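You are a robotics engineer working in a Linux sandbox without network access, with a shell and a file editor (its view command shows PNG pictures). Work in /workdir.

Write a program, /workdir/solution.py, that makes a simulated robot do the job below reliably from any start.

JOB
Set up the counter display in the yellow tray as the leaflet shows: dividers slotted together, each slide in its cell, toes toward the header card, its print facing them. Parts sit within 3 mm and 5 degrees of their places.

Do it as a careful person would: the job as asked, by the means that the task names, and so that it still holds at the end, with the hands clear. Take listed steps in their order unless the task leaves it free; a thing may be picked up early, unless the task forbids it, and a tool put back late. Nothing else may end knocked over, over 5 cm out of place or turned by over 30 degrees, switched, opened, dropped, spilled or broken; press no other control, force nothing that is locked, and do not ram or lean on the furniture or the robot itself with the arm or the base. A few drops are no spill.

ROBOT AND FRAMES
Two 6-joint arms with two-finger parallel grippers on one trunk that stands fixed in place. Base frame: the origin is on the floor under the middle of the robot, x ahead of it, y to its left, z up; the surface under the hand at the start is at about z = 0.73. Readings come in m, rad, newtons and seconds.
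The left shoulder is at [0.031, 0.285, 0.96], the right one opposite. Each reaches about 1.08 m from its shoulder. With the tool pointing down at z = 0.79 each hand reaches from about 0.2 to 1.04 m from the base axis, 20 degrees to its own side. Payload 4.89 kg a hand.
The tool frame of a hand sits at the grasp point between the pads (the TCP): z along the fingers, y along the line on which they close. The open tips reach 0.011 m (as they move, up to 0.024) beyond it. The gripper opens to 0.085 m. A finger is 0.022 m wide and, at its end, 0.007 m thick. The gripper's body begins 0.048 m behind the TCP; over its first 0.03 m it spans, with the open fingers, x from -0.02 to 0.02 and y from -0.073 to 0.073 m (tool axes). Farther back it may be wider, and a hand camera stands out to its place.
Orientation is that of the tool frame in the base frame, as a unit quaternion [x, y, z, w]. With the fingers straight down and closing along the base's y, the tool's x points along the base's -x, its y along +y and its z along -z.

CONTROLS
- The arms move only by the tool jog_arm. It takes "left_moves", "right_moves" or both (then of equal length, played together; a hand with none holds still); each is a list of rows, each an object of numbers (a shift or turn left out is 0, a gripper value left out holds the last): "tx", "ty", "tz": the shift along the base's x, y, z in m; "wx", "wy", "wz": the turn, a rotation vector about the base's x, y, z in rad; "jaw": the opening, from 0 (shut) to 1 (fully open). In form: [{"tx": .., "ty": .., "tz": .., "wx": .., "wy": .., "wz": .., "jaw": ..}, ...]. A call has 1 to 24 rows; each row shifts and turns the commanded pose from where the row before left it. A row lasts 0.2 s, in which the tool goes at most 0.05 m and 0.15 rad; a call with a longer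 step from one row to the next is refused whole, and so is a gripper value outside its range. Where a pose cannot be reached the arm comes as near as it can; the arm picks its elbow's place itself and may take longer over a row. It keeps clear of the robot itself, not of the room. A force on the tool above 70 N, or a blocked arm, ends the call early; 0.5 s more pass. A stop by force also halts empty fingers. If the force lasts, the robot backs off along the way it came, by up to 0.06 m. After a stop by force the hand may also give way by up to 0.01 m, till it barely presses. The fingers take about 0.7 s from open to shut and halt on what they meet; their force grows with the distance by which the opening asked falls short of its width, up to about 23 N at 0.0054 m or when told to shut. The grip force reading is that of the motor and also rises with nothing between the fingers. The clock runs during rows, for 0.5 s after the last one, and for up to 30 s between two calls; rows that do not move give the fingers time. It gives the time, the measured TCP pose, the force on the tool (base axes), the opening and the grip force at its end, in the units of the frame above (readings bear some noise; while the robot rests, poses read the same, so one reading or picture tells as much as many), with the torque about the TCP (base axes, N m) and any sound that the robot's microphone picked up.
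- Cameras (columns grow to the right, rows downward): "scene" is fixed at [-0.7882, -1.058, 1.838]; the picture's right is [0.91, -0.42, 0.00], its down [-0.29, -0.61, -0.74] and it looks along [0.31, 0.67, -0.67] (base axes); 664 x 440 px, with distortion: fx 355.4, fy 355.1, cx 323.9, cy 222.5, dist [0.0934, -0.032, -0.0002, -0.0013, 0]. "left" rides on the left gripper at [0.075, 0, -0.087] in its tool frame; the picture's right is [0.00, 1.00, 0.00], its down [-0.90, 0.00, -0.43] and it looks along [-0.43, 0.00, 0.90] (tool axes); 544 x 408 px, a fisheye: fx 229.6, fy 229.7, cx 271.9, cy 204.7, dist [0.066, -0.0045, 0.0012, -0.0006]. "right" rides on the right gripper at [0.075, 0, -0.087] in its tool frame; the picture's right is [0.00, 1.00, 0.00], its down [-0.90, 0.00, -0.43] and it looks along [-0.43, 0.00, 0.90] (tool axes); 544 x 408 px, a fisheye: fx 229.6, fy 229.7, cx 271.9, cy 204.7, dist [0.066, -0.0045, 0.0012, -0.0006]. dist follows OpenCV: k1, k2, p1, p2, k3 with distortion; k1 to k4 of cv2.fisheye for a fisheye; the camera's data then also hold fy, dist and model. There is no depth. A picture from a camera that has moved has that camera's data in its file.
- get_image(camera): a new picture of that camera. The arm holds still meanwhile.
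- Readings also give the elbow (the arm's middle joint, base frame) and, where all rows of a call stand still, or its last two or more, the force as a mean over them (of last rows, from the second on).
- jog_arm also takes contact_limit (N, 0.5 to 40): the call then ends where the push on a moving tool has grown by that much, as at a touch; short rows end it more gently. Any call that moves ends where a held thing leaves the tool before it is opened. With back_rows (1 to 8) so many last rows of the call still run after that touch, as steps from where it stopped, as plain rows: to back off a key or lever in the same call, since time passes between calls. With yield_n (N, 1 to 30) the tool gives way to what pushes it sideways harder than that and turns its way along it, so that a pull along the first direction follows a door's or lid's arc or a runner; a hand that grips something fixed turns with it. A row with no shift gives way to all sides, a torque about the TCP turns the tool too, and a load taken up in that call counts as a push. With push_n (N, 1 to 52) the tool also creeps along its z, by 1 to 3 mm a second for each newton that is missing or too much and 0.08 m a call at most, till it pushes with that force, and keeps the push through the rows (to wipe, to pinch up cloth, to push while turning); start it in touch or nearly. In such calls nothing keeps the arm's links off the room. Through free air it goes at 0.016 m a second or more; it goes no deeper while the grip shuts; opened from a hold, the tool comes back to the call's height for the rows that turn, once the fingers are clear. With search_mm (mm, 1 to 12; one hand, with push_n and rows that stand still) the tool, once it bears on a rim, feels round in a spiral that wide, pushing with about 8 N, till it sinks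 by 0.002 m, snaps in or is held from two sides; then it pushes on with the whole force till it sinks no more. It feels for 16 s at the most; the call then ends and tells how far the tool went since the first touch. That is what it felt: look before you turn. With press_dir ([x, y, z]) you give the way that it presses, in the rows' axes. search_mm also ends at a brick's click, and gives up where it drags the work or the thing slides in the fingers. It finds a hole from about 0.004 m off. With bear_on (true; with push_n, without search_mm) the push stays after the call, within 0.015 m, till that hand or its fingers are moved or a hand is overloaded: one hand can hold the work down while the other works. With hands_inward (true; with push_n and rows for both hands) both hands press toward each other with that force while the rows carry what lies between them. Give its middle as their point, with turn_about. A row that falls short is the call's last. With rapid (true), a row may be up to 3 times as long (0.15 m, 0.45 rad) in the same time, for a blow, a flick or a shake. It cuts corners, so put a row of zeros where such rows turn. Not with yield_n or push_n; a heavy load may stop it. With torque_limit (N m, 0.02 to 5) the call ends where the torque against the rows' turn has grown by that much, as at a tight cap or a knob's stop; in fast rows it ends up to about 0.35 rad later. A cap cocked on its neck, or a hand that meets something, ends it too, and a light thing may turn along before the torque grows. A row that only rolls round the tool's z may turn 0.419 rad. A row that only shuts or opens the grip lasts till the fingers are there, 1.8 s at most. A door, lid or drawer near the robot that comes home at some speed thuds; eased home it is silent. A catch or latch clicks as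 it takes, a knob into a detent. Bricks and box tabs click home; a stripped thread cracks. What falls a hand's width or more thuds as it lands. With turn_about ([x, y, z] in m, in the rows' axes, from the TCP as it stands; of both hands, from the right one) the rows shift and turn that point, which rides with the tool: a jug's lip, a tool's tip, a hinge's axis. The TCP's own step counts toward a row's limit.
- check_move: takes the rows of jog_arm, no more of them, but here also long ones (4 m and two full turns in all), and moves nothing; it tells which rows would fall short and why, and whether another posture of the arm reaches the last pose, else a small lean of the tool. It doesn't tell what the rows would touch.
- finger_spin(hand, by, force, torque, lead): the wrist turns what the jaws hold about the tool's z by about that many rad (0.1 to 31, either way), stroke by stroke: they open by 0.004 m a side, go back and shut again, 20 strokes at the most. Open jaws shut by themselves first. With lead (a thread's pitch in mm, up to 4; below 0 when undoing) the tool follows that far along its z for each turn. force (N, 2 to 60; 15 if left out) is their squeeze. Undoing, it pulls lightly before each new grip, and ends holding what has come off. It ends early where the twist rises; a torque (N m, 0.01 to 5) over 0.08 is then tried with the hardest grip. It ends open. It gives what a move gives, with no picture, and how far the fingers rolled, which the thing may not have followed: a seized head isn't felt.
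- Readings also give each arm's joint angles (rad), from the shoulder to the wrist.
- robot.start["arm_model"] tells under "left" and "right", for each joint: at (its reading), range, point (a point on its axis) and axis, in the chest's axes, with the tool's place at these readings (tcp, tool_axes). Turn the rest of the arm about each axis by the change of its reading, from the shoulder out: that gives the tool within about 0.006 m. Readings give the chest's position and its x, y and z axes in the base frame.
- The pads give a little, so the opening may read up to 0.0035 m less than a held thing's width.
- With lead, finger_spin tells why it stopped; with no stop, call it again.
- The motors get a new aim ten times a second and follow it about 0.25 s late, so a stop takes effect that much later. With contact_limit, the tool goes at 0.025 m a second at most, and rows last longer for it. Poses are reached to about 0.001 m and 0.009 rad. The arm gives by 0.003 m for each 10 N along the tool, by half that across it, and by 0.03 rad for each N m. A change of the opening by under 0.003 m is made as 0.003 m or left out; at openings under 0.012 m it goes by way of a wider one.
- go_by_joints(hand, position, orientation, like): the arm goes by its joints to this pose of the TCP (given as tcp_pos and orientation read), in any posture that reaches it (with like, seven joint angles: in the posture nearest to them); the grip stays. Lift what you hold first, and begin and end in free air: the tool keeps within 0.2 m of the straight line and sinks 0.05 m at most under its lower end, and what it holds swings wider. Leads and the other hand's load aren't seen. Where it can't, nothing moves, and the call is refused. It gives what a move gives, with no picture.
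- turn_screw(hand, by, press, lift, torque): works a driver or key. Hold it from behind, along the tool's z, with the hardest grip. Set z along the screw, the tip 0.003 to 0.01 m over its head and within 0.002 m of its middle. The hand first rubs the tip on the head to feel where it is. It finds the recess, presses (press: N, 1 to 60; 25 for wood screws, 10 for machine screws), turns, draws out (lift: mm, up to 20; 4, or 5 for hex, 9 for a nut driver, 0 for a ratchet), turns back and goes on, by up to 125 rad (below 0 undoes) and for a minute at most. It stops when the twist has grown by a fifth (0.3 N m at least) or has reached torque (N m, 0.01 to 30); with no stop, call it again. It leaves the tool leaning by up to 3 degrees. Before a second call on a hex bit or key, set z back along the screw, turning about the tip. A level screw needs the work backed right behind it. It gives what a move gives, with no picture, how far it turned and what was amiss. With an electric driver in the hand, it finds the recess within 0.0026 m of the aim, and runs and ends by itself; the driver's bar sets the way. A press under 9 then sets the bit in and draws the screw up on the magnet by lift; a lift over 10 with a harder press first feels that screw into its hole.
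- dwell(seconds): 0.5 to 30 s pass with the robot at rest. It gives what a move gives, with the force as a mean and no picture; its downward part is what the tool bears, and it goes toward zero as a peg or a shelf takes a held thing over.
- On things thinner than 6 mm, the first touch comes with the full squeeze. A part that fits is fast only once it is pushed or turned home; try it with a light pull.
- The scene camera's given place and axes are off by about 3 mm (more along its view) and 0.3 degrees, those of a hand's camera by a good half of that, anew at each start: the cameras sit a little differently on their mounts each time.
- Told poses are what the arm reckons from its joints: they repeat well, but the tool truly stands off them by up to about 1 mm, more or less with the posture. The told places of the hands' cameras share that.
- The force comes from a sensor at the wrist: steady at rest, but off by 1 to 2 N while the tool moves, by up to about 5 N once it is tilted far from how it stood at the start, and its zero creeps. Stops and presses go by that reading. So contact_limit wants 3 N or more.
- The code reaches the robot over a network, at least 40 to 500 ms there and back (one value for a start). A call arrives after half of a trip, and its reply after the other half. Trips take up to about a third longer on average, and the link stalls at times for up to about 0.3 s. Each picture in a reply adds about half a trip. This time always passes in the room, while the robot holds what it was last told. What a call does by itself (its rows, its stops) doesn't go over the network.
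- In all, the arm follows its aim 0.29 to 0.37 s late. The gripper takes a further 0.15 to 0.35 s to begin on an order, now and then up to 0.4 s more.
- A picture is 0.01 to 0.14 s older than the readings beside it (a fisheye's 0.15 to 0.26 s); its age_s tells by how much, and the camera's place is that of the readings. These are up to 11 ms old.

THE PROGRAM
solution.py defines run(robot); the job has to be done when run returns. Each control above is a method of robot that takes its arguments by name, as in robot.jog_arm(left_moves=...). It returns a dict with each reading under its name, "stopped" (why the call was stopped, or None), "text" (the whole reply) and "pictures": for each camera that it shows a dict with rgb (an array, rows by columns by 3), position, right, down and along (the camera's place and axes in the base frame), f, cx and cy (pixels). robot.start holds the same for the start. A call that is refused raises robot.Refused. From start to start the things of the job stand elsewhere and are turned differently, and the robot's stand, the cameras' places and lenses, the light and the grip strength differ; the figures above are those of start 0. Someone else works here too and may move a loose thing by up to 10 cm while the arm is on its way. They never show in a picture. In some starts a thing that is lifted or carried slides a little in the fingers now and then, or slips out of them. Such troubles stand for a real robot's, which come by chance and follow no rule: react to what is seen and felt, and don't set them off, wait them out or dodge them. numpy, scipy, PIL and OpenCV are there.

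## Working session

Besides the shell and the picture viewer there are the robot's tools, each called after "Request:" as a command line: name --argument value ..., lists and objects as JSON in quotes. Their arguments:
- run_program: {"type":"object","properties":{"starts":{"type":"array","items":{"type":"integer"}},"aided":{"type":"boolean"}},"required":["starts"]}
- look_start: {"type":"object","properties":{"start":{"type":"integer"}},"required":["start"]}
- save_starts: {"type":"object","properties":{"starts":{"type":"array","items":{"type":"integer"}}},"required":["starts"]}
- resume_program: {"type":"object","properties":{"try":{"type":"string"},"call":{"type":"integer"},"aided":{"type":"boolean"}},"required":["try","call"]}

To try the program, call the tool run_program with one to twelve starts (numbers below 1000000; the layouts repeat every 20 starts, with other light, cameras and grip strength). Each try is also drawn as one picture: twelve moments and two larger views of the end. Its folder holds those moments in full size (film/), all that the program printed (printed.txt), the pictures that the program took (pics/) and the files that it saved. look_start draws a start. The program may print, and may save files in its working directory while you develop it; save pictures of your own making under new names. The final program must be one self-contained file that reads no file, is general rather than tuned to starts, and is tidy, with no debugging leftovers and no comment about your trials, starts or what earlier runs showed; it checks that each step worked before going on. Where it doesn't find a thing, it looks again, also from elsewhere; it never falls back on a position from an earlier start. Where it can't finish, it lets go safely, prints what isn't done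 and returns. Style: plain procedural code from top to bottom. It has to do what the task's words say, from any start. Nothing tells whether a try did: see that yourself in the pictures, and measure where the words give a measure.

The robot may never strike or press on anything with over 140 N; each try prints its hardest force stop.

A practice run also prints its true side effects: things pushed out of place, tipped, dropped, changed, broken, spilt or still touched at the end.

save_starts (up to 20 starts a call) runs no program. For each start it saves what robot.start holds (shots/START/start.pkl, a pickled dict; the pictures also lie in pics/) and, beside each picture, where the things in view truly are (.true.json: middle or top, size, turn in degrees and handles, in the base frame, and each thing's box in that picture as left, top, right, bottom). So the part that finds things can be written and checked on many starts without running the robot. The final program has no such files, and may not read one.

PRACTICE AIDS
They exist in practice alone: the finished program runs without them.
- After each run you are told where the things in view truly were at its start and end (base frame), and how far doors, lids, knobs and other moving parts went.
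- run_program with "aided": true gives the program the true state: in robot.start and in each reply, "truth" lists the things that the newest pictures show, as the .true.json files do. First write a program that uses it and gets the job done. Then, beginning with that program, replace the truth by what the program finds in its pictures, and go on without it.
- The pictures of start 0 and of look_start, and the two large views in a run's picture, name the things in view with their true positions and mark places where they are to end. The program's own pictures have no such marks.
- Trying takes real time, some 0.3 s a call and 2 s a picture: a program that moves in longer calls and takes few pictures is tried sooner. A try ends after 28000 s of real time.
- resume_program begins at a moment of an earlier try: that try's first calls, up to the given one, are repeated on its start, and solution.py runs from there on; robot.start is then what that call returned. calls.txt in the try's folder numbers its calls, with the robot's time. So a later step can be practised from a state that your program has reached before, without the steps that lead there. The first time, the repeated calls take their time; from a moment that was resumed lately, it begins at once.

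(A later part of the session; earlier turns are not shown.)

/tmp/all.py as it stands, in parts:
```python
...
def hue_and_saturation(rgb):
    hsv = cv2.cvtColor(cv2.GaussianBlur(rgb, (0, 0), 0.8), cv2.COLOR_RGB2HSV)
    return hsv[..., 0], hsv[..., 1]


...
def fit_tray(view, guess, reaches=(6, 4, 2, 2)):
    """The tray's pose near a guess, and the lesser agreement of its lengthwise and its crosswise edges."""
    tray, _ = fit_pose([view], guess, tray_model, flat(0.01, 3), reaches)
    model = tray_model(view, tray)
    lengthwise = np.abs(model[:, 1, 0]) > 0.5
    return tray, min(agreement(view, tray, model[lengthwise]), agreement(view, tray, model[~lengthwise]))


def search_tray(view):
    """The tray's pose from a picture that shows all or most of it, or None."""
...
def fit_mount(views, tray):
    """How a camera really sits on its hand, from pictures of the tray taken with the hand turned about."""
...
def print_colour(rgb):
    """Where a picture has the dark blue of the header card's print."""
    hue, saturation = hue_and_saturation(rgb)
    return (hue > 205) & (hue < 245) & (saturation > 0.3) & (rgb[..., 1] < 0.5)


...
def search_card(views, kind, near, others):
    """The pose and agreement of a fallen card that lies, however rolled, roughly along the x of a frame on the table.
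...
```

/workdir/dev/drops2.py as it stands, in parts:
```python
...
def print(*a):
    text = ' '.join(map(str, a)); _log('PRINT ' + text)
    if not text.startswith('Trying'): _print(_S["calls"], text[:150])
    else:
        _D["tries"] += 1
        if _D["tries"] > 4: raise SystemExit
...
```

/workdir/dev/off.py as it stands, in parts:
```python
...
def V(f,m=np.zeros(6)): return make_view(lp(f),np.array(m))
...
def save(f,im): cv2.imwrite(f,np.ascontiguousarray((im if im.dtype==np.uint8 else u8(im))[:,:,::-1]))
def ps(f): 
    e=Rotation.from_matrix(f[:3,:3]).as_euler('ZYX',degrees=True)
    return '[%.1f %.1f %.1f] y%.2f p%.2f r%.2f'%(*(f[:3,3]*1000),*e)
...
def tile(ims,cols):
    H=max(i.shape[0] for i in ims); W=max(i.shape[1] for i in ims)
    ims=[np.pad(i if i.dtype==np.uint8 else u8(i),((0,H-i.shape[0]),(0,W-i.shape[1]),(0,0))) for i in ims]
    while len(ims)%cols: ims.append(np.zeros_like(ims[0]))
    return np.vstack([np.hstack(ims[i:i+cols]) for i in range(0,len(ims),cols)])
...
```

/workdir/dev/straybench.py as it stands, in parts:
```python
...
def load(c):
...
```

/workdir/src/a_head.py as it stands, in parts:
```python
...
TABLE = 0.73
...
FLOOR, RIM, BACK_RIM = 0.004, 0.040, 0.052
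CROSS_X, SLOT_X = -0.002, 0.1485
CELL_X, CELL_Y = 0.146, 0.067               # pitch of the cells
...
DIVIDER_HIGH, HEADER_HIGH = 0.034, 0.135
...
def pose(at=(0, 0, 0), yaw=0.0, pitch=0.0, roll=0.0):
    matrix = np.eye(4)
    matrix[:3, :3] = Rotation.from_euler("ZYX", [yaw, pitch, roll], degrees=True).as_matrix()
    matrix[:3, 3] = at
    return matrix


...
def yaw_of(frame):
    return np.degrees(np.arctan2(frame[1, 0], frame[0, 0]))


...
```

View /tmp/sheet.png

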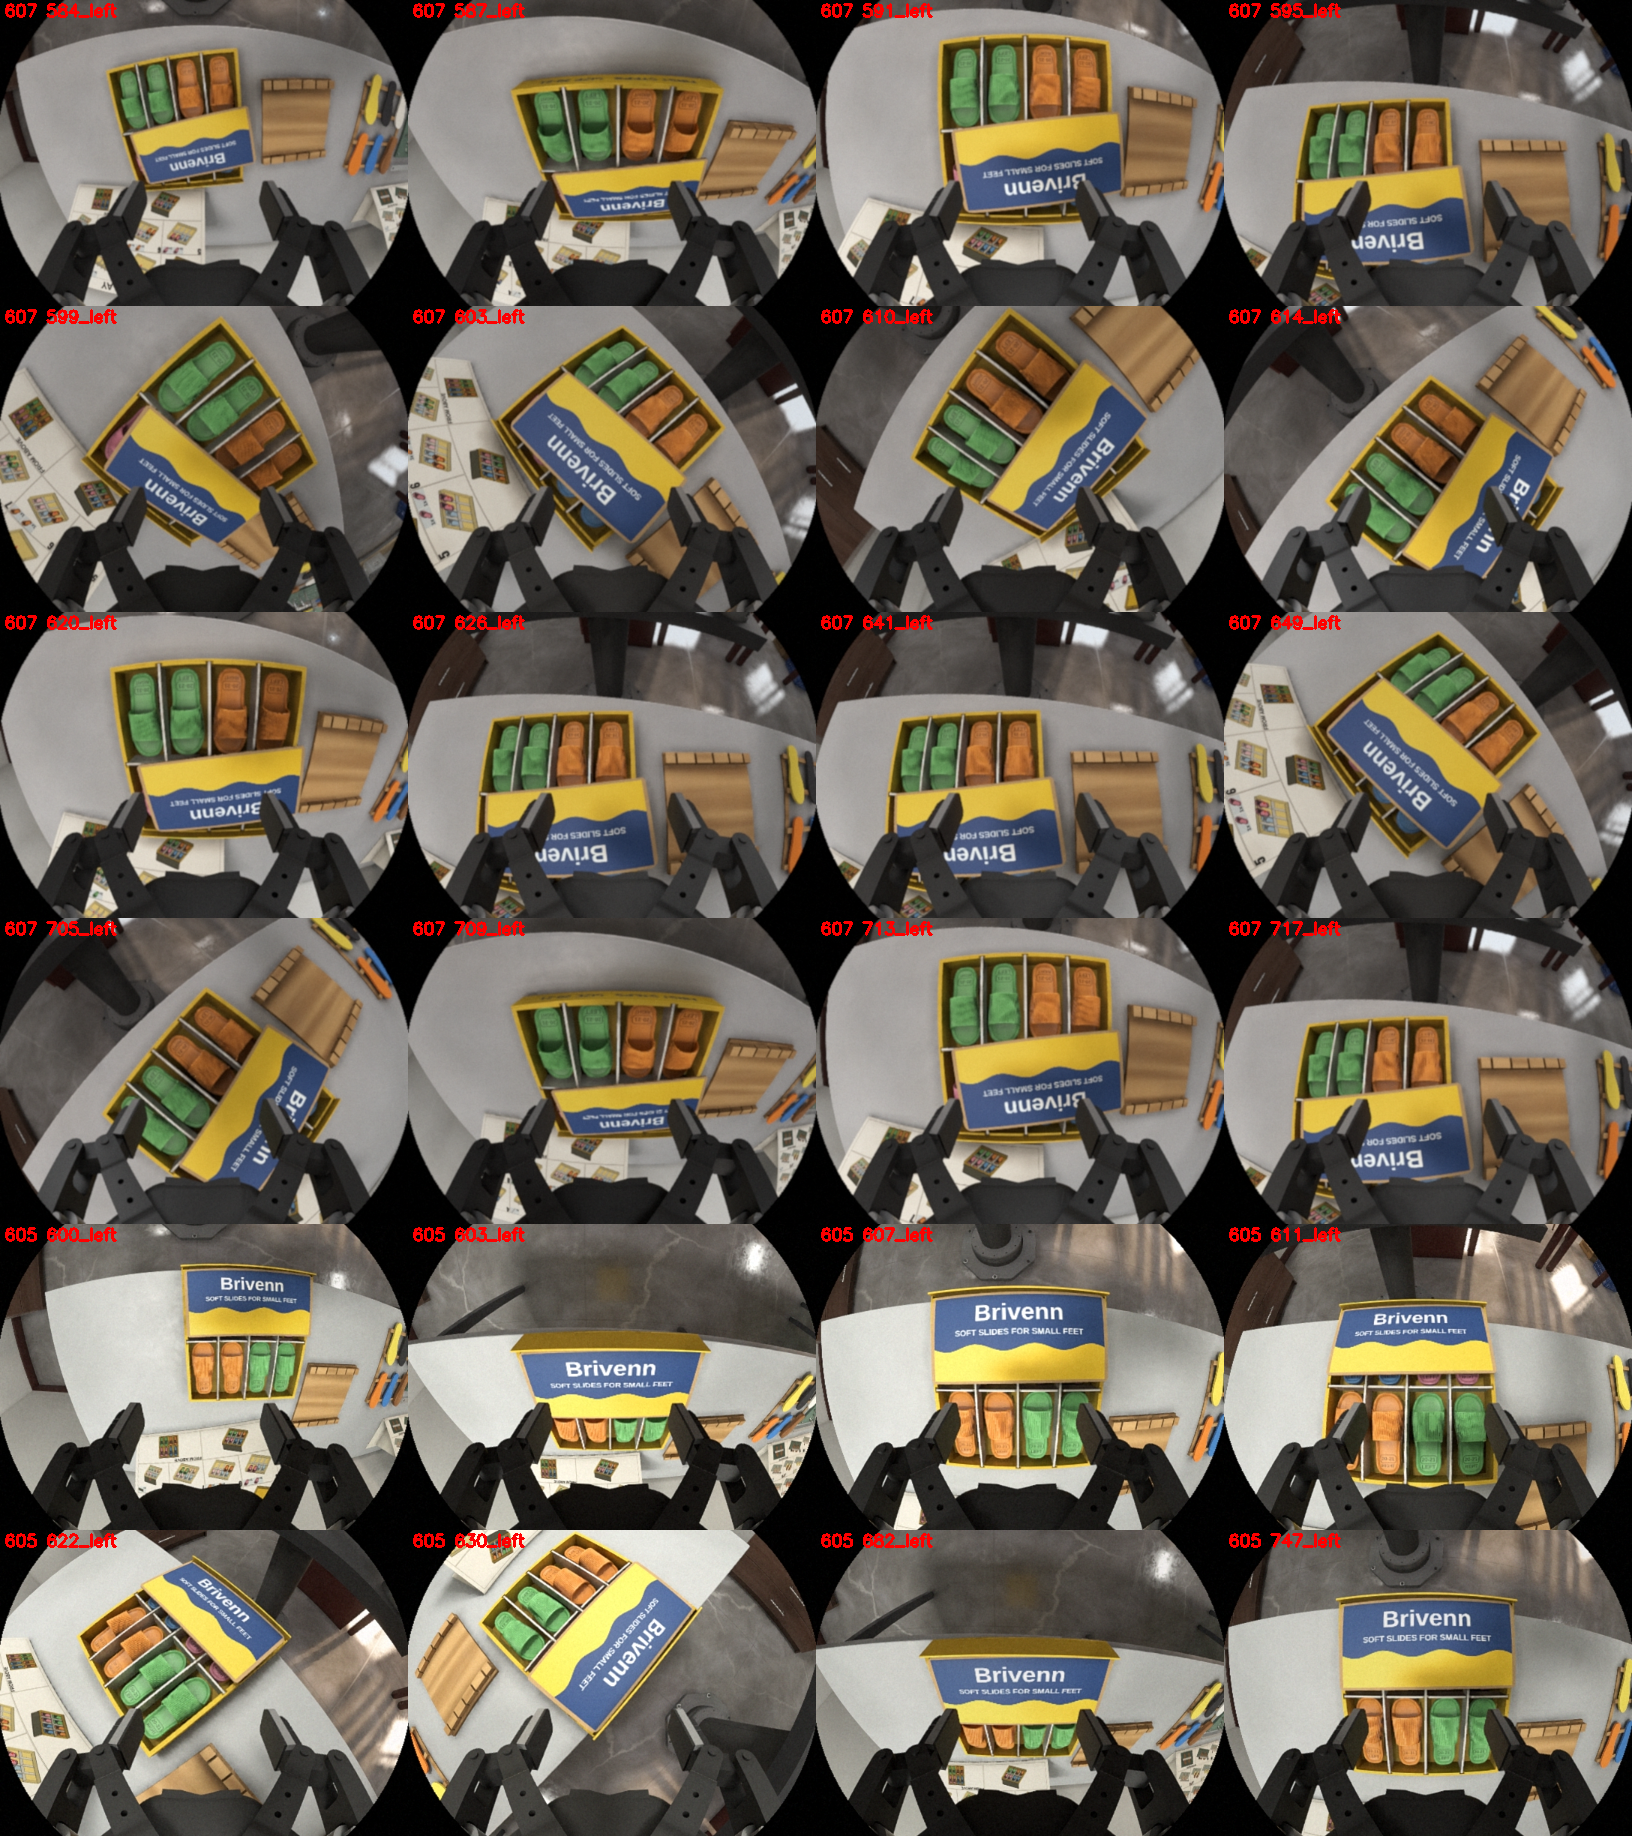

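```bash
cd /workdir && cat dev/fallbench.py; cat > /tmp/t2.py <<'E'
exec(open('/workdir/dev/off.py').read())
def pics(run):
    fs=sorted(glob.glob(f'/workdir/runs/{run}/pics/*.png'),key=lambda f:int(f.split('/')[-1].split('_')[0]))
    return [(int(f.split('/')[-1].split('_')[0]),f.split('_')[-1][:-4],f) for f in fs]
def mount_of(run,hand):
    P=[p for p in pics(run) if p[1]==hand and p[0]>0]
    R=[p for p in pics(run) if p[1]=='right' and p[0]>0]
    tray=search_tray(V(R[0][2]))
    vs=[V(p[2]) for p in (P[:4] if hand=='left' else P[1:5])]
    m,t,s=fit_mount(vs,tray); return m,t,s
cases=[]
for run,top,firsts in (('040_start607',584,(587,597,608,618,632)),('040_start605',600,(603,613,624,635))):
    m,t,s=mount_of(run,'left'); print(run,m,ps(t),s)
    P=pics(run); idx={p[0]:i for i,p in enumerate(P)}
    tray=search_tray(V(P[idx[top]][2],m)); 
    if tray is None: tray=fit_tray(V(P[idx[top]][2],m),t,(14,8,4,2))[0]
    print('tray',ps(tray))
    for f in firsts:
        vs=[V(p[2],m) for p in P[idx[f]:idx[f]+5]]
        c=vs[2]['pose'][:3,3]; d=vs[4]['pose'][:3,3]-vs[0]['pose'][:3,3]
        near=pose((*c[:2],TABLE),np.degrees(np.arctan2(d[1],d[0]))+90)
        others=[('cross',tray@pose((CROSS_X,0,FLOOR),90))]+[('long',tray@pose((CROSS_X,y,FLOOR))) for y in (-CELL_Y,0,CELL_Y)]
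        cases.append((run,f,[p[2] for p in P[idx[f]:idx[f]+5]],m,near,others))
        print(f,'near',ps(near))
        for k in range(3):
            card,sh=search_card(vs[k:k+3],'header',near,others)
            print('   ',ps(card@pose(HEADER_HIGH/2*Z)) if card is not None else None,'%.2f'%sh)
pickle.dump(cases,open('/workdir/dev/cases040.pkl','wb'))
E
time python3 /tmp/t2.py
```

```text
# bench of the fallen-card search on recorded pictures: python3 dev/fallbench.py GLOB KIND [patch.py]
exec(open('/workdir/dev/off.py').read())
import time,re
from multiprocessing import Pool
if len(sys.argv)>3: exec(open(sys.argv[3]).read())
cases=[]
for d in sorted(d for g in sys.argv[1].split(',') for d in glob.glob('/workdir/runs/'+g)):
    run,start=map(int,re.search(r'(\d+)_start(\d+)',d).groups()); group=[]; first=True
    for l in open(d+'/log.txt'):
        if re.search(r' find_fallen_card<\w+: LOOK',l): group.append(int(l.split()[0]))
        if len(group)==5:
            if first: cases.append(((run,start),tuple(group)))
            first=False; group=[]
        if 'PRINT' in l or 'draw_card_out' in l: first=True
def one(c):
    run,calls=c
    m=pickle.load(open(glob.glob('/workdir/runs/%03d_start%d'%run)[0]+'/v%03d.pkl'%calls[0],'rb'))['w']
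    if sys.argv[2] not in ('all',m['card']): return None
    vs=[RV(run,k) for k in calls]; w=SimpleNamespace(**m); t=time.time()
    others=other_cards(w); near=pose((*w.spot[:2,3],TABLE),yaw_of(w.spot))
    fits=[search_card(vs[f:f+3],w.card,near,others) for f in range(3)]
    card,sh=best_of(fits); mid=placed(card,HIGH[w.card]/2*Z)
    name={'header':'header','long':'one-slo','cross':'three'}[w.card]
    T=[x for v in vs for x in (v['truth'] or []) if x['name'].startswith(name)]
    err=min([np.linalg.norm(mid-x['centre']) for x in T],default=9)
    return '%s %s %-6s %s sh %s err %.0f %s (%.1fs)'%(run[1],calls[0],w.card,ps(card@pose(HIGH[w.card]/2*Z)),' '.join('%.2f'%f[1] for f in fits),err*1000,'ok' if sh>0.6 and err<0.008 else 'MISS' if sh<=0.6 else 'WRONG',time.time()-t)
seen={}; cases=[c for c in cases if seen.setdefault(c[0],[]).append(1) or len(seen[c[0]])<=int(os.environ.get('MAX',99))]
with Pool(os.cpu_count()) as p: R=[r for r in p.map(one,cases,1) if r]
print('\n'.join(r for r in R if ' ok ' not in r or len(R)<30)); print(sum(' ok ' in r for r in R),'of',len(R))
040_start607 [ 0.0011 -0.0021 -0.0013 -0.0048 -0.0008  0.0047] [706.1 0.2 730.0] y7.30 p0.00 r0.00 0.8967551622418879
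tray [710.5 -6.2 730.0] y6.69 p0.00 r0.00
587 near [696.6 -15.6 730.0] y122.21 p0.00 r0.00
    [708.6 108.7 808.1] y102.76 p7.14 r-41.44 0.30
    [719.4 82.2 848.6] y103.01 p2.29 r-18.47 0.23
    [761.6 127.4 787.1] y99.37 p18.14 r-175.56 0.19
597 near [696.8 -17.8 730.0] y146.67 p0.00 r0.00
    [809.3 141.6 734.1] y153.69 p-30.69 r-72.49 0.26
    [773.8 49.3 824.4] y116.34 p-13.49 r-48.69 0.27
    [798.6 39.6 809.1] y118.94 p-24.68 r-38.34 0.24
608 near [695.1 -10.7 730.0] y34.23 p0.00 r0.00
    [686.5 128.4 749.4] y5.98 p-3.81 r-105.91 0.36
    [705.5 225.6 786.3] y39.78 p31.06 r105.58 0.38
    [697.8 232.0 778.4] y39.43 p22.99 r121.41 0.54
618 near [696.6 -16.2 730.0] y122.71 p0.00 r0.00
    [709.8 105.4 807.4] y101.89 p7.14 r-41.02 0.28
    [719.6 82.1 847.6] y103.12 p2.64 r-18.55 0.23
    [760.0 103.8 822.2] y103.53 p-0.70 r-175.04 0.20
632 near [696.4 -15.5 730.0] y122.96 p0.00 r0.00
    [715.6 104.6 801.8] y97.26 p8.46 r-40.00 0.27
    [721.1 88.1 842.8] y103.31 p0.41 r-20.12 0.23
    [761.5 103.1 805.8] y104.50 p-3.62 r-175.63 0.19
040_start605 [0.0014 0.0004 0.0024 0.0002 0.001  0.0045] [719.3 153.8 730.0] y-177.45 p0.00 r0.00 0.9335347432024169
tray [682.6 151.0 730.0] y-178.67 p0.00 r0.00
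603 near [616.5 151.9 730.0] y97.44 p0.00 r0.00
    [561.0 154.8 833.6] y91.69 p0.89 r-159.47 0.31
    [580.1 149.5 819.4] y92.82 p1.11 r-139.85 0.34
    [583.7 162.3 828.1] y92.55 p0.48 r-138.39 0.42
613 near [615.0 151.1 730.0] y142.20 p0.00 r0.00
    [750.5 395.7 766.4] y136.78 p-4.43 r117.91 0.43
    [590.0 178.9 792.4] y107.05 p15.16 r-151.23 0.22
    [560.4 159.9 770.4] y126.75 p29.81 r35.45 0.32
624 near [614.3 149.4 730.0] y-137.97 p0.00 r0.00
    [581.9 112.8 789.0] y-111.68 p19.05 r-30.06 0.29
    [672.7 74.6 787.7] y-173.39 p-9.15 r50.83 0.46
    [704.3 337.6 799.7] y-172.78 p-11.34 r37.08 0.37
635 near [617.2 150.8 730.0] y97.96 p0.00 r0.00
    [582.4 157.5 818.5] y92.40 p-0.15 r-137.04 0.36
    [578.1 168.0 823.5] y93.29 p3.42 r-141.98 0.37
    [569.8 146.0 796.6] y90.82 p-1.68 r-133.63 0.42
real	1m39.834s
user	1m39.129s
sys	0m1.728s
```

```bash
cd /workdir && nproc && cat > dev/bench040.py <<'E'
exec(open('/workdir/dev/off.py').read())
from multiprocessing import Pool
if len(sys.argv)>1: exec(open(sys.argv[1]).read())
cases=pickle.load(open('/workdir/dev/cases040.pkl','rb'))
def one(c):
    run,f,files,m,near,others=c
    vs=[V(p,m) for p in files]; out=[]
    for k in range(3):
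        card,sh=search_card(vs[k:k+3],'header',near,others)
        out.append((ps(card@pose(HEADER_HIGH/2*Z)) if card is not None else 'None')+' %.2f'%sh)
    return '%s %d near y%.0f\n   '%(run,f,yaw_of(near))+'\n   '.join(out)
with Pool(os.cpu_count()) as p: print('\n'.join(p.map(one,cases,1)))
E
cat > /tmp/p1.py <<'E'
def card_masks(view, kind):
    smooth = np.uint8(np.clip(200 * cv2.GaussianBlur(view["rgb"], (0, 0), 0.8), 0, 255))
    edges = np.exp(-cv2.distanceTransform(255 - cv2.Canny(smooth, 18, 36), cv2.DIST_L2, 3) ** 2 / 4)
    hue, saturation = hue_and_saturation(view["rgb"])
    warm = (hue > 22) & (hue < 44)
    face = (saturation < 0.2) | warm & (saturation < 0.45)
    if kind == "header":
        blue = cv2.morphologyEx(np.uint8(print_colour(view["rgb"])), cv2.MORPH_CLOSE, np.ones((9, 9), np.uint8))
        field = cv2.erode(blue, np.ones((9, 9), np.uint8))
        band = (hue > 39) & (hue < 68) & (saturation > 0.3) & (cv2.distanceTransform(1 - field, cv2.DIST_L2, 3) < 65)
        face = (blue > 0) | band | warm & (saturation > 0.2) & (saturation < 0.62)
        broad = cv2.erode(np.uint8(face), np.ones((7, 7), np.uint8))
        edges *= (0.5 + 0.5 * cv2.dilate(broad, np.ones((19, 19), np.uint8))) * (1 - field)
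    return np.float32(np.dstack([edges, face]) * view["clear"][..., None])
E
time python3 dev/bench040.py /tmp/p1.py; cat > /tmp/t3.py <<'E'
exec(open('/workdir/dev/off.py').read()); exec(open('/tmp/p1.py').read())
cases=pickle.load(open('/workdir/dev/cases040.pkl','rb')); ims=[]
for c in (cases[0],cases[5]):
    for p in c[2][::2]:
        v=V(p,c[3]); M=card_masks(v,'header'); ims.append(np.uint8(np.dstack([M[...,0]*255,M[...,1]*150,M[...,0]*255])))
save('/tmp/sheet.png',tile(ims,3))
E
python3 /tmp/t3.py
```

```text
2
040_start607 587 near y122
   [744.9 25.3 778.6] y101.12 p1.87 r-94.64 0.19
   [758.6 27.4 779.4] y103.31 p1.05 r-95.33 0.18
   [758.9 27.0 779.1] y103.41 p0.61 r-93.37 0.19
040_start607 597 near y147
   [750.6 24.5 775.7] y109.72 p1.81 r-102.71 0.23
   [752.9 16.6 767.5] y111.71 p-11.29 r-107.81 0.14
   [742.9 31.2 784.8] y108.41 p9.21 r-102.24 0.19
040_start607 608 near y34
   [772.0 104.8 753.6] y20.11 p10.94 r-71.36 0.20
   [755.9 100.2 786.7] y46.79 p28.55 r-94.96 0.15
   [684.9 220.8 786.5] y35.29 p20.52 r118.71 0.57
040_start607 618 near y123
   [746.0 26.0 779.5] y101.19 p2.21 r-80.98 0.20
   [759.0 27.1 779.1] y103.27 p0.61 r-93.71 0.18
   [758.9 27.2 779.1] y103.38 p0.87 r-94.00 0.19
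040_start607 632 near y123
   [750.7 25.4 766.7] y102.61 p7.26 r-97.11 0.22
   [759.0 26.8 779.2] y103.51 p0.42 r-95.16 0.18
   [710.3 13.7 800.2] y103.43 p1.39 r21.69 0.36
040_start605 603 near y97
   [601.7 149.4 778.4] y92.42 p-0.08 r-95.91 1.00
   [601.7 149.8 778.3] y92.40 p0.03 r-95.86 1.00
   [601.6 149.9 778.5] y92.41 p0.07 r-95.87 1.00
040_start605 613 near y142
   [622.0 117.6 761.3] y114.03 p-24.19 r-118.07 0.17
   [610.9 155.7 780.8] y101.18 p0.90 r-94.96 0.26
   [600.8 160.6 766.3] y99.16 p8.68 r-84.02 0.35
040_start605 624 near y-138
   [635.4 142.5 784.7] y-101.73 p6.29 r-107.90 0.17
   [641.2 159.1 766.0] y-104.88 p-15.09 r67.90 0.41
   [640.8 163.1 767.0] y-106.02 p-14.02 r76.21 0.52
040_start605 635 near y98
   [601.7 149.5 778.2] y92.41 p-0.06 r-95.85 1.00
   [601.6 149.9 778.4] y92.41 p0.03 r-95.83 1.00
   [601.6 149.8 778.7] y92.37 p0.03 r-95.95 1.00
real	0m59.868s
user	1m42.155s
sys	0m2.514s
```

View /tmp/sheet.png

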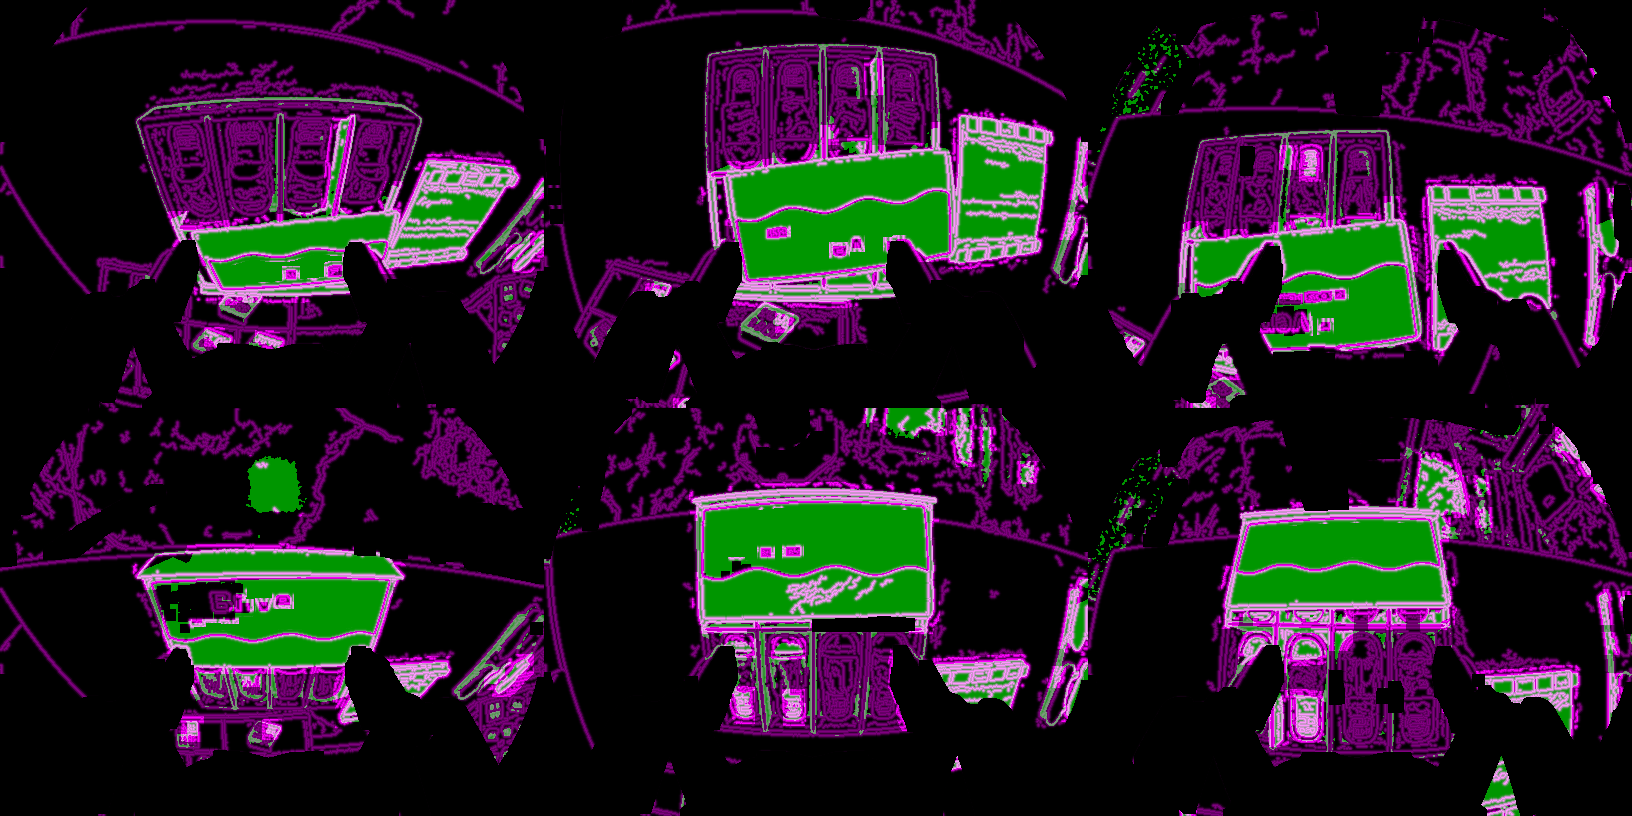

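```bash
cd /workdir && python3 - <<'E'
exec(open('/workdir/dev/off.py').read())
c=pickle.load(open('dev/cases040.pkl','rb'))
c=[(r,f,fs,m,(near@pose(yaw=180) if '607' in r else near),o) for r,f,fs,m,near,o in c if f in (587,597,618,632,603,635)]
pickle.dump(c,open('dev/cases040.pkl','wb'))
E
echo OLD; python3 dev/bench040.py; echo NEW; python3 dev/bench040.py /tmp/p1.py; (time MAX=4 python3 dev/fallbench.py '03[0-9]_*' header /tmp/p1.py) 2>&1 | tail -30
```

```text
OLD
040_start607 587 near y-58
   [709.3 100.8 809.2] y-77.37 p-3.50 r40.82 0.32
   [709.9 97.3 818.3] y-75.79 p0.85 r36.32 0.35
   [698.1 146.9 794.5] y-81.33 p-23.71 r42.06 0.32
040_start607 597 near y-33
   [805.4 136.2 730.3] y-26.52 p31.67 r-106.43 0.24
   [783.3 34.0 815.1] y-69.02 p7.42 r-134.19 0.34
   [803.7 19.9 779.5] y-63.30 p23.03 r-134.47 0.29
040_start607 618 near y-57
   [709.2 115.0 805.5] y-81.17 p-6.70 r40.55 0.30
   [707.5 109.3 809.7] y-80.13 p-10.74 r41.05 0.33
   [708.2 114.0 813.0] y-78.00 p-10.52 r35.07 0.30
040_start607 632 near y-57
   [725.3 82.1 797.5] y-78.02 p-3.44 r-141.18 0.34
   [710.4 99.1 817.1] y-76.44 p-0.18 r36.20 0.35
   [700.7 132.3 814.3] y-80.95 p-21.88 r39.30 0.29
040_start605 603 near y97
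   [561.0 154.8 833.6] y91.69 p0.89 r-159.47 0.31
   [580.1 149.5 819.4] y92.82 p1.11 r-139.85 0.34
   [583.7 162.3 828.1] y92.55 p0.48 r-138.39 0.42
040_start605 635 near y98
   [582.4 157.5 818.5] y92.40 p-0.15 r-137.04 0.36
   [578.1 168.0 823.5] y93.29 p3.42 r-141.98 0.37
   [569.8 146.0 796.6] y90.82 p-1.68 r-133.63 0.42
NEW
040_start607 587 near y-58
   [754.9 26.3 779.1] y-76.75 p-0.73 r-85.40 0.96
   [754.6 26.5 779.2] y-76.81 p-0.98 r-85.54 0.97
   [754.7 26.4 778.8] y-76.74 p-0.90 r-84.91 0.94
040_start607 597 near y-33
   [755.1 26.2 778.9] y-76.73 p-0.73 r-85.59 0.99
   [755.0 26.3 778.8] y-76.69 p-0.69 r-85.37 1.00
   [754.8 26.6 778.6] y-76.67 p-0.77 r-84.67 1.00
040_start607 618 near y-57
   [754.9 26.3 779.0] y-76.76 p-0.73 r-85.36 0.96
   [754.8 26.6 779.0] y-76.79 p-0.91 r-85.33 0.97
   [754.8 26.3 779.0] y-76.71 p-0.83 r-85.14 0.94
040_start607 632 near y-57
   [755.0 26.3 778.9] y-76.75 p-0.68 r-85.40 0.96
   [754.8 26.6 779.2] y-76.79 p-0.92 r-85.53 0.97
   [754.8 26.4 779.1] y-76.71 p-0.81 r-85.41 0.95
040_start605 603 near y97
   [601.7 149.4 778.4] y92.42 p-0.08 r-95.91 1.00
   [601.7 149.8 778.3] y92.40 p0.03 r-95.86 1.00
   [601.6 149.9 778.5] y92.41 p0.07 r-95.87 1.00
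040_start605 635 near y98
   [601.7 149.5 778.2] y92.41 p-0.06 r-95.85 1.00
   [601.6 149.9 778.4] y92.41 p0.03 r-95.83 1.00
   [601.6 149.8 778.7] y92.37 p0.03 r-95.95 1.00
401 333 header [716.2 178.8 781.7] y-4.14 p-3.35 r77.70 sh 0.94 0.96 0.98 err 2 ok (11.4s)
419 382 header [811.9 246.4 773.9] y11.75 p0.21 r73.22 sh 0.94 0.96 0.98 err 1 ok (10.3s)
2 of 2

real	0m12.049s
user	0m20.868s
sys	0m1.713s
```

```bash
cd /workdir && (time python3 dev/fallbench.py '02[0-9]_*,03[0-9]_*' header /tmp/p1.py) 2>&1 | tail -40
```

```text
85 of 85

real	6m51.279s
user	13m27.863s
sys	0m4.389s
```

```bash
cd /workdir && for d in runs/0[23][0-9]_*; do [ -f $d/log.txt ] || continue; python3 - $d <<'E'
import sys,re
d=sys.argv[1]; last=None; step=''; shifted=False
for l in open(d+'/log.txt'):
    if '===' in l: step=l.split('===')[1][:26].strip()
    if 'shift_tray' in l and ' l [' in l and re.search(r'g(1\d|2\d)\.',l): shifted=True
    m=re.search(r'(tray|found) \[([-\d.]+) ([-\d.]+) 730.0\] y([-\d.]+).*?(sh([\d.]+))?$',l.strip())
    if m and ('find_tray' in l or m.group(1)=='tray') and (m.group(6) is None or float(m.group(6))>0.6):
        p=(float(m.group(2)),float(m.group(3)))
        if last and ((p[0]-last[0])**2+(p[1]-last[1])**2)**.5>15 and not shifted: print(d[5:],l.split()[0],step,last,p)
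        last=p; shifted=False
E
done | head -40; ls -d runs/0[23][0-9]_* | wc -l
```

```text
020_start205 28 2 draw_tray_near () (720.3, 153.6) (692.9, 152.9)
020_start210 28 2 draw_tray_near () (725.4, 134.9) (685.0, 133.8)
020_start210 339 19 check_display () (680.1, 133.9) (717.5, 132.5)
020_start213 43 2 draw_tray_near () (831.6, 91.1) (740.9, 92.6)
023_start302 28 2 draw_tray_near () (773.9, -11.9) (748.8, -11.7)
023_start302 351 14 put_tray_back () (746.0, -11.6) (768.3, -10.0)
023_start306 28 2 draw_tray_near () (771.5, 40.6) (746.6, 38.3)
023_start306 126 6 set_card ('long', array (745.9, 39.7) (691.0, -55.4)
023_start306 150 7 draw_tray_near () (688.1, -55.5) (664.5, -46.6)
023_start312 28 2 draw_tray_near () (740.9, 87.9) (723.4, 88.8)
023_start316 28 2 draw_tray_near () (758.6, 82.0) (725.9, 82.3)
023_start316 336 14 put_tray_back () (723.2, 81.8) (756.7, 80.2)
023_start317 29 2 draw_tray_near () (840.2, 5.5) (763.3, 4.6)
023_start317 316 14 put_tray_back () (761.4, 2.2) (839.3, 4.8)
024_start317 12  (761.5, 2.2) (839.4, 3.4)
025_start317 10  (761.5, 2.2) (839.6, 5.8)
025_start317 18  (839.6, 5.8) (762.2, 3.4)
025_start317 27  (762.2, 3.4) (838.5, 7.9)
026_start317 10  (761.5, 2.2) (839.7, 4.0)
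026_start317 18  (839.7, 4.0) (762.8, 2.2)
026_start317 27  (762.8, 2.2) (838.4, 5.3)
027_start305 30 2 draw_tray_near () (718.9, 153.6) (693.2, 152.2)
027_start305 226 6 set_card ('long', array (692.6, 150.9) (594.6, -125.1)
027_start310 30 2 draw_tray_near () (727.8, 134.4) (688.0, 132.0)
027_start310 325 13 set_card ('header', ar (684.5, 129.6) (679.7, 104.5)
027_start310 353 14 put_tray_back () (680.6, 105.7) (722.6, 102.3)
027_start312 30 2 draw_tray_near () (740.7, 88.2) (724.3, 88.9)
027_start313 32 2 draw_tray_near () (832.6, 91.2) (741.5, 94.2)
027_start313 266 6 set_card ('long', array (740.8, 91.4) (786.0, -24.3)
027_start314 59 3 set_card ('cross', arra (687.5, 131.0) (689.0, -126.4)
027_start319 30 2 draw_tray_near () (780.2, 83.8) (863.0, 100.2)
028_start405 30 2 draw_tray_near () (721.3, 152.4) (692.8, 151.6)
028_start410 30 2 draw_tray_near () (726.5, 136.2) (685.1, 135.6)
028_start410 362 14 put_tray_back () (684.3, 136.3) (724.6, 138.8)
028_start412 30 2 draw_tray_near () (739.1, 88.6) (722.1, 88.8)
028_start413 42 2 draw_tray_near () (777.6, 81.4) (745.8, 81.9)
028_start419 30 2 draw_tray_near () (781.4, 83.1) (726.1, 83.0)
032_start402 30 2 draw_tray_near () (774.1, -13.0) (749.6, -12.3)
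032_start402 349 14 put_tray_back () (747.5, -11.9) (771.1, -13.6)
032_start412 644 14 put_tray_back () (716.7, 87.7) (738.5, 85.4)
96Exception ignored on flushing sys.stdout:
BrokenPipeError: [Errno 32] Broken pipe
Exception ignored on flushing sys.stdout:
BrokenPipeError: [Errno 32] Broken pipe
Exception ignored on flushing sys.stdout:
BrokenPipeError: [Errno 32] Broken pipe
Exception ignored on flushing sys.stdout:
BrokenPipeError: [Errno 32] Broken pipe
Exception ignored on flushing sys.stdout:
BrokenPipeError: [Errno 32] Broken pipe
Exception ignored on flushing sys.stdout:
BrokenPipeError: [Errno 32] Broken pipe
Exception ignored on flushing sys.stdout:
BrokenPipeError: [Errno 32] Broken pipe
Exception ignored on flushing sys.stdout:
BrokenPipeError: [Errno 32] Broken pipe
Exception ignored on flushing sys.stdout:
BrokenPipeError: [Errno 32] Broken pipe
Exception ignored on flushing sys.stdout:
BrokenPipeError: [Errno 32] Broken pipe
Exception ignored on flushing sys.stdout:
BrokenPipeError: [Errno 32] Broken pipe
Exception ignored on flushing sys.stdout:
BrokenPipeError: [Errno 32] Broken pipe
```

```bash
cd /workdir && cat > dev/traymoves.py <<'E'
import sys,re,glob
for d in sorted(glob.glob('/workdir/runs/'+sys.argv[1])):
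    last=None; step=''
    try: L=open(d+'/log.txt')
    except: continue
    for l in L:
        if '===' in l: step=l.split('===')[1][:22].strip()
        m=re.search(r'(tray|found) \[([-\d.]+) ([-\d.]+) 730.0\] y([-\d.]+).*?(sh([\d.]+))?$',l.strip())
        if m and ('find_tray' in l or m.group(1)=='tray') and (m.group(6) is None or float(m.group(6))>0.6):
            p=(float(m.group(2)),float(m.group(3)))
            if last and ((p[0]-last[0])**2+(p[1]-last[1])**2)**.5>12 and not re.search('draw_tray|put_tray',step): print(d[14:],l.split()[0],step,last,p)
            last=p
E
python3 dev/traymoves.py '03[2-9]_*'; grep -n "" runs/027_start310/log.txt | sed -n '/=== 13/,/=== 14/p' | cut -c1-150 | sed -n 10,40p
```

```text
032_start413 378 15 check_display () (736.9, 93.0) (828.5, 88.9)
032_start414 194 6 set_card ('long', a (678.1, 131.6) (640.3, 139.0)
033_start414 36 6 set_card ('long', a (678.0, 131.9) (625.2, 105.1)
038_start500 510 13 set_card ('header' (578.7, 32.4) (584.0, 16.2)
038_start500 575 13 set_card ('header' (586.8, 17.5) (593.6, 2.8)
038_start500 692 13 set_card ('header' (595.5, 4.2) (595.1, 24.9)
038_start503 650 13 set_card ('header' (672.6, -77.2) (759.3, -49.3)
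038_start506 543 13 set_card ('header' (742.8, 37.5) (741.6, 50.1)
039_start509 126 3 set_card ('cross', (703.1, -3.7) (704.1, 54.5)
481:288  735 see_stand<take_from_stand: fit [729.2 410.2 730.0] y-15.8 p0.0 r0.0 sh0.85
482:289  737 jog<take_from_stand: l [750.0 483.3 910.2] h-16.3 F[0.4, -0.2, -0.8] w35.2 g0.0 
483:290  737 take_from_stand<set_card: LOOK left 
484:290  737 see_stand<take_from_stand: fit [729.4 410.3 730.0] y-15.8 p0.0 r0.0 sh0.83
485:291  738 jog<take_from_stand: l [750.0 484.3 900.0] h-15.7 F[0.8, 0.2, -0.6] w35.2 g0.1 
486:292  741 jog<feel: l [749.8 483.2 869.7] h-15.7 F[0.7, 0.2, -0.6] w35.2 g0.1 
487:293  743 jog<grasp: l [749.8 483.2 869.7] h-15.7 F[0.5, 0.0, -0.6] w2.8 g38.6 
488:294  746 jog<lift_card: l [749.9 483.2 929.9] h-15.7 F[0.4, 0.1, -2.1] w2.8 g38.9 
489:295  750 DROP in insert_card row 9 of 13 at [685.0 128.4 929.9] h-15.6
490:296  751 MOVE FAILED left [685.0 128.4 929.9] h-15.6 wanted [685.4 128.8 929.9] h-15.7 slack 0.202 time: 750.6 left_tcp_pos: [0.685, 0.1284, 0.929
491:296  751 PRINT Trying again: the left hand did not get to its place (dropped on purpose).
492:297  755 jog<travel: l [449.5 449.0 1000.3] h-0.0 F[1.5, -0.4, -1.1] w14.8 g0.0 
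493:298  760 jog<travel: l [675.2 50.6 1043.8] h-0.0 F[0.8, 0.5, -1.6] w84.8 g0.1 
494:299  760 find_tray<start_afresh: LOOK left header [0.679, 0.153, 0.771] y-16 t91
495:299  760 find_tray<start_afresh: found [684.5 128.3 730.0] y0.7 p0.0 r0.0
496:300  764 jog<travel: l [449.4 450.5 999.9] h-0.1 F[0.9, -0.2, -1.3] w84.8 g0.1 
497:301  768 jog<travel: l [665.6 76.1 905.2] h74.5 F[0.8, -0.2, -0.9] w84.8 g0.0 
498:302  768 find_fallen_card<retake_card: LOOK left 
499:303  771 jog<travel: l [685.9 153.8 923.5] h74.4 F[0.3, -0.7, -1.3] w84.8 g0.1 
500:304  771 find_fallen_card<retake_card: LOOK left 
501:305  774 jog<travel: l [706.5 224.9 926.0] h74.2 F[0.0, 0.7, -1.4] w84.8 g0.1 
502:306  774 find_fallen_card<retake_card: LOOK left 
503:307  776 jog<travel: l [726.8 294.6 917.0] h74.3 F[-0.8, 0.9, -0.6] w84.8 g0.0 
504:308  776 find_fallen_card<retake_card: LOOK left 
505:309  778 jog<travel: l [747.2 371.9 915.7] h74.3 F[-0.5, 1.0, -0.9] w84.8 g0.1 
506:310  778 find_fallen_card<retake_card: LOOK left 
507:310  778 search_card<best_of: WAYUP kept False -0.136 0.136
508:310  778 search_card<best_of: WAYUP kept True 0.136 -0.136
509:310  778 search_card<best_of: WAYUP kept True 0.136 -0.136
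510:310  778 search_card<best_of: WAYUP kept True 0.137 -0.137
511:310  778 search_card<best_of: WAYUP kept False -0.139 0.139
```

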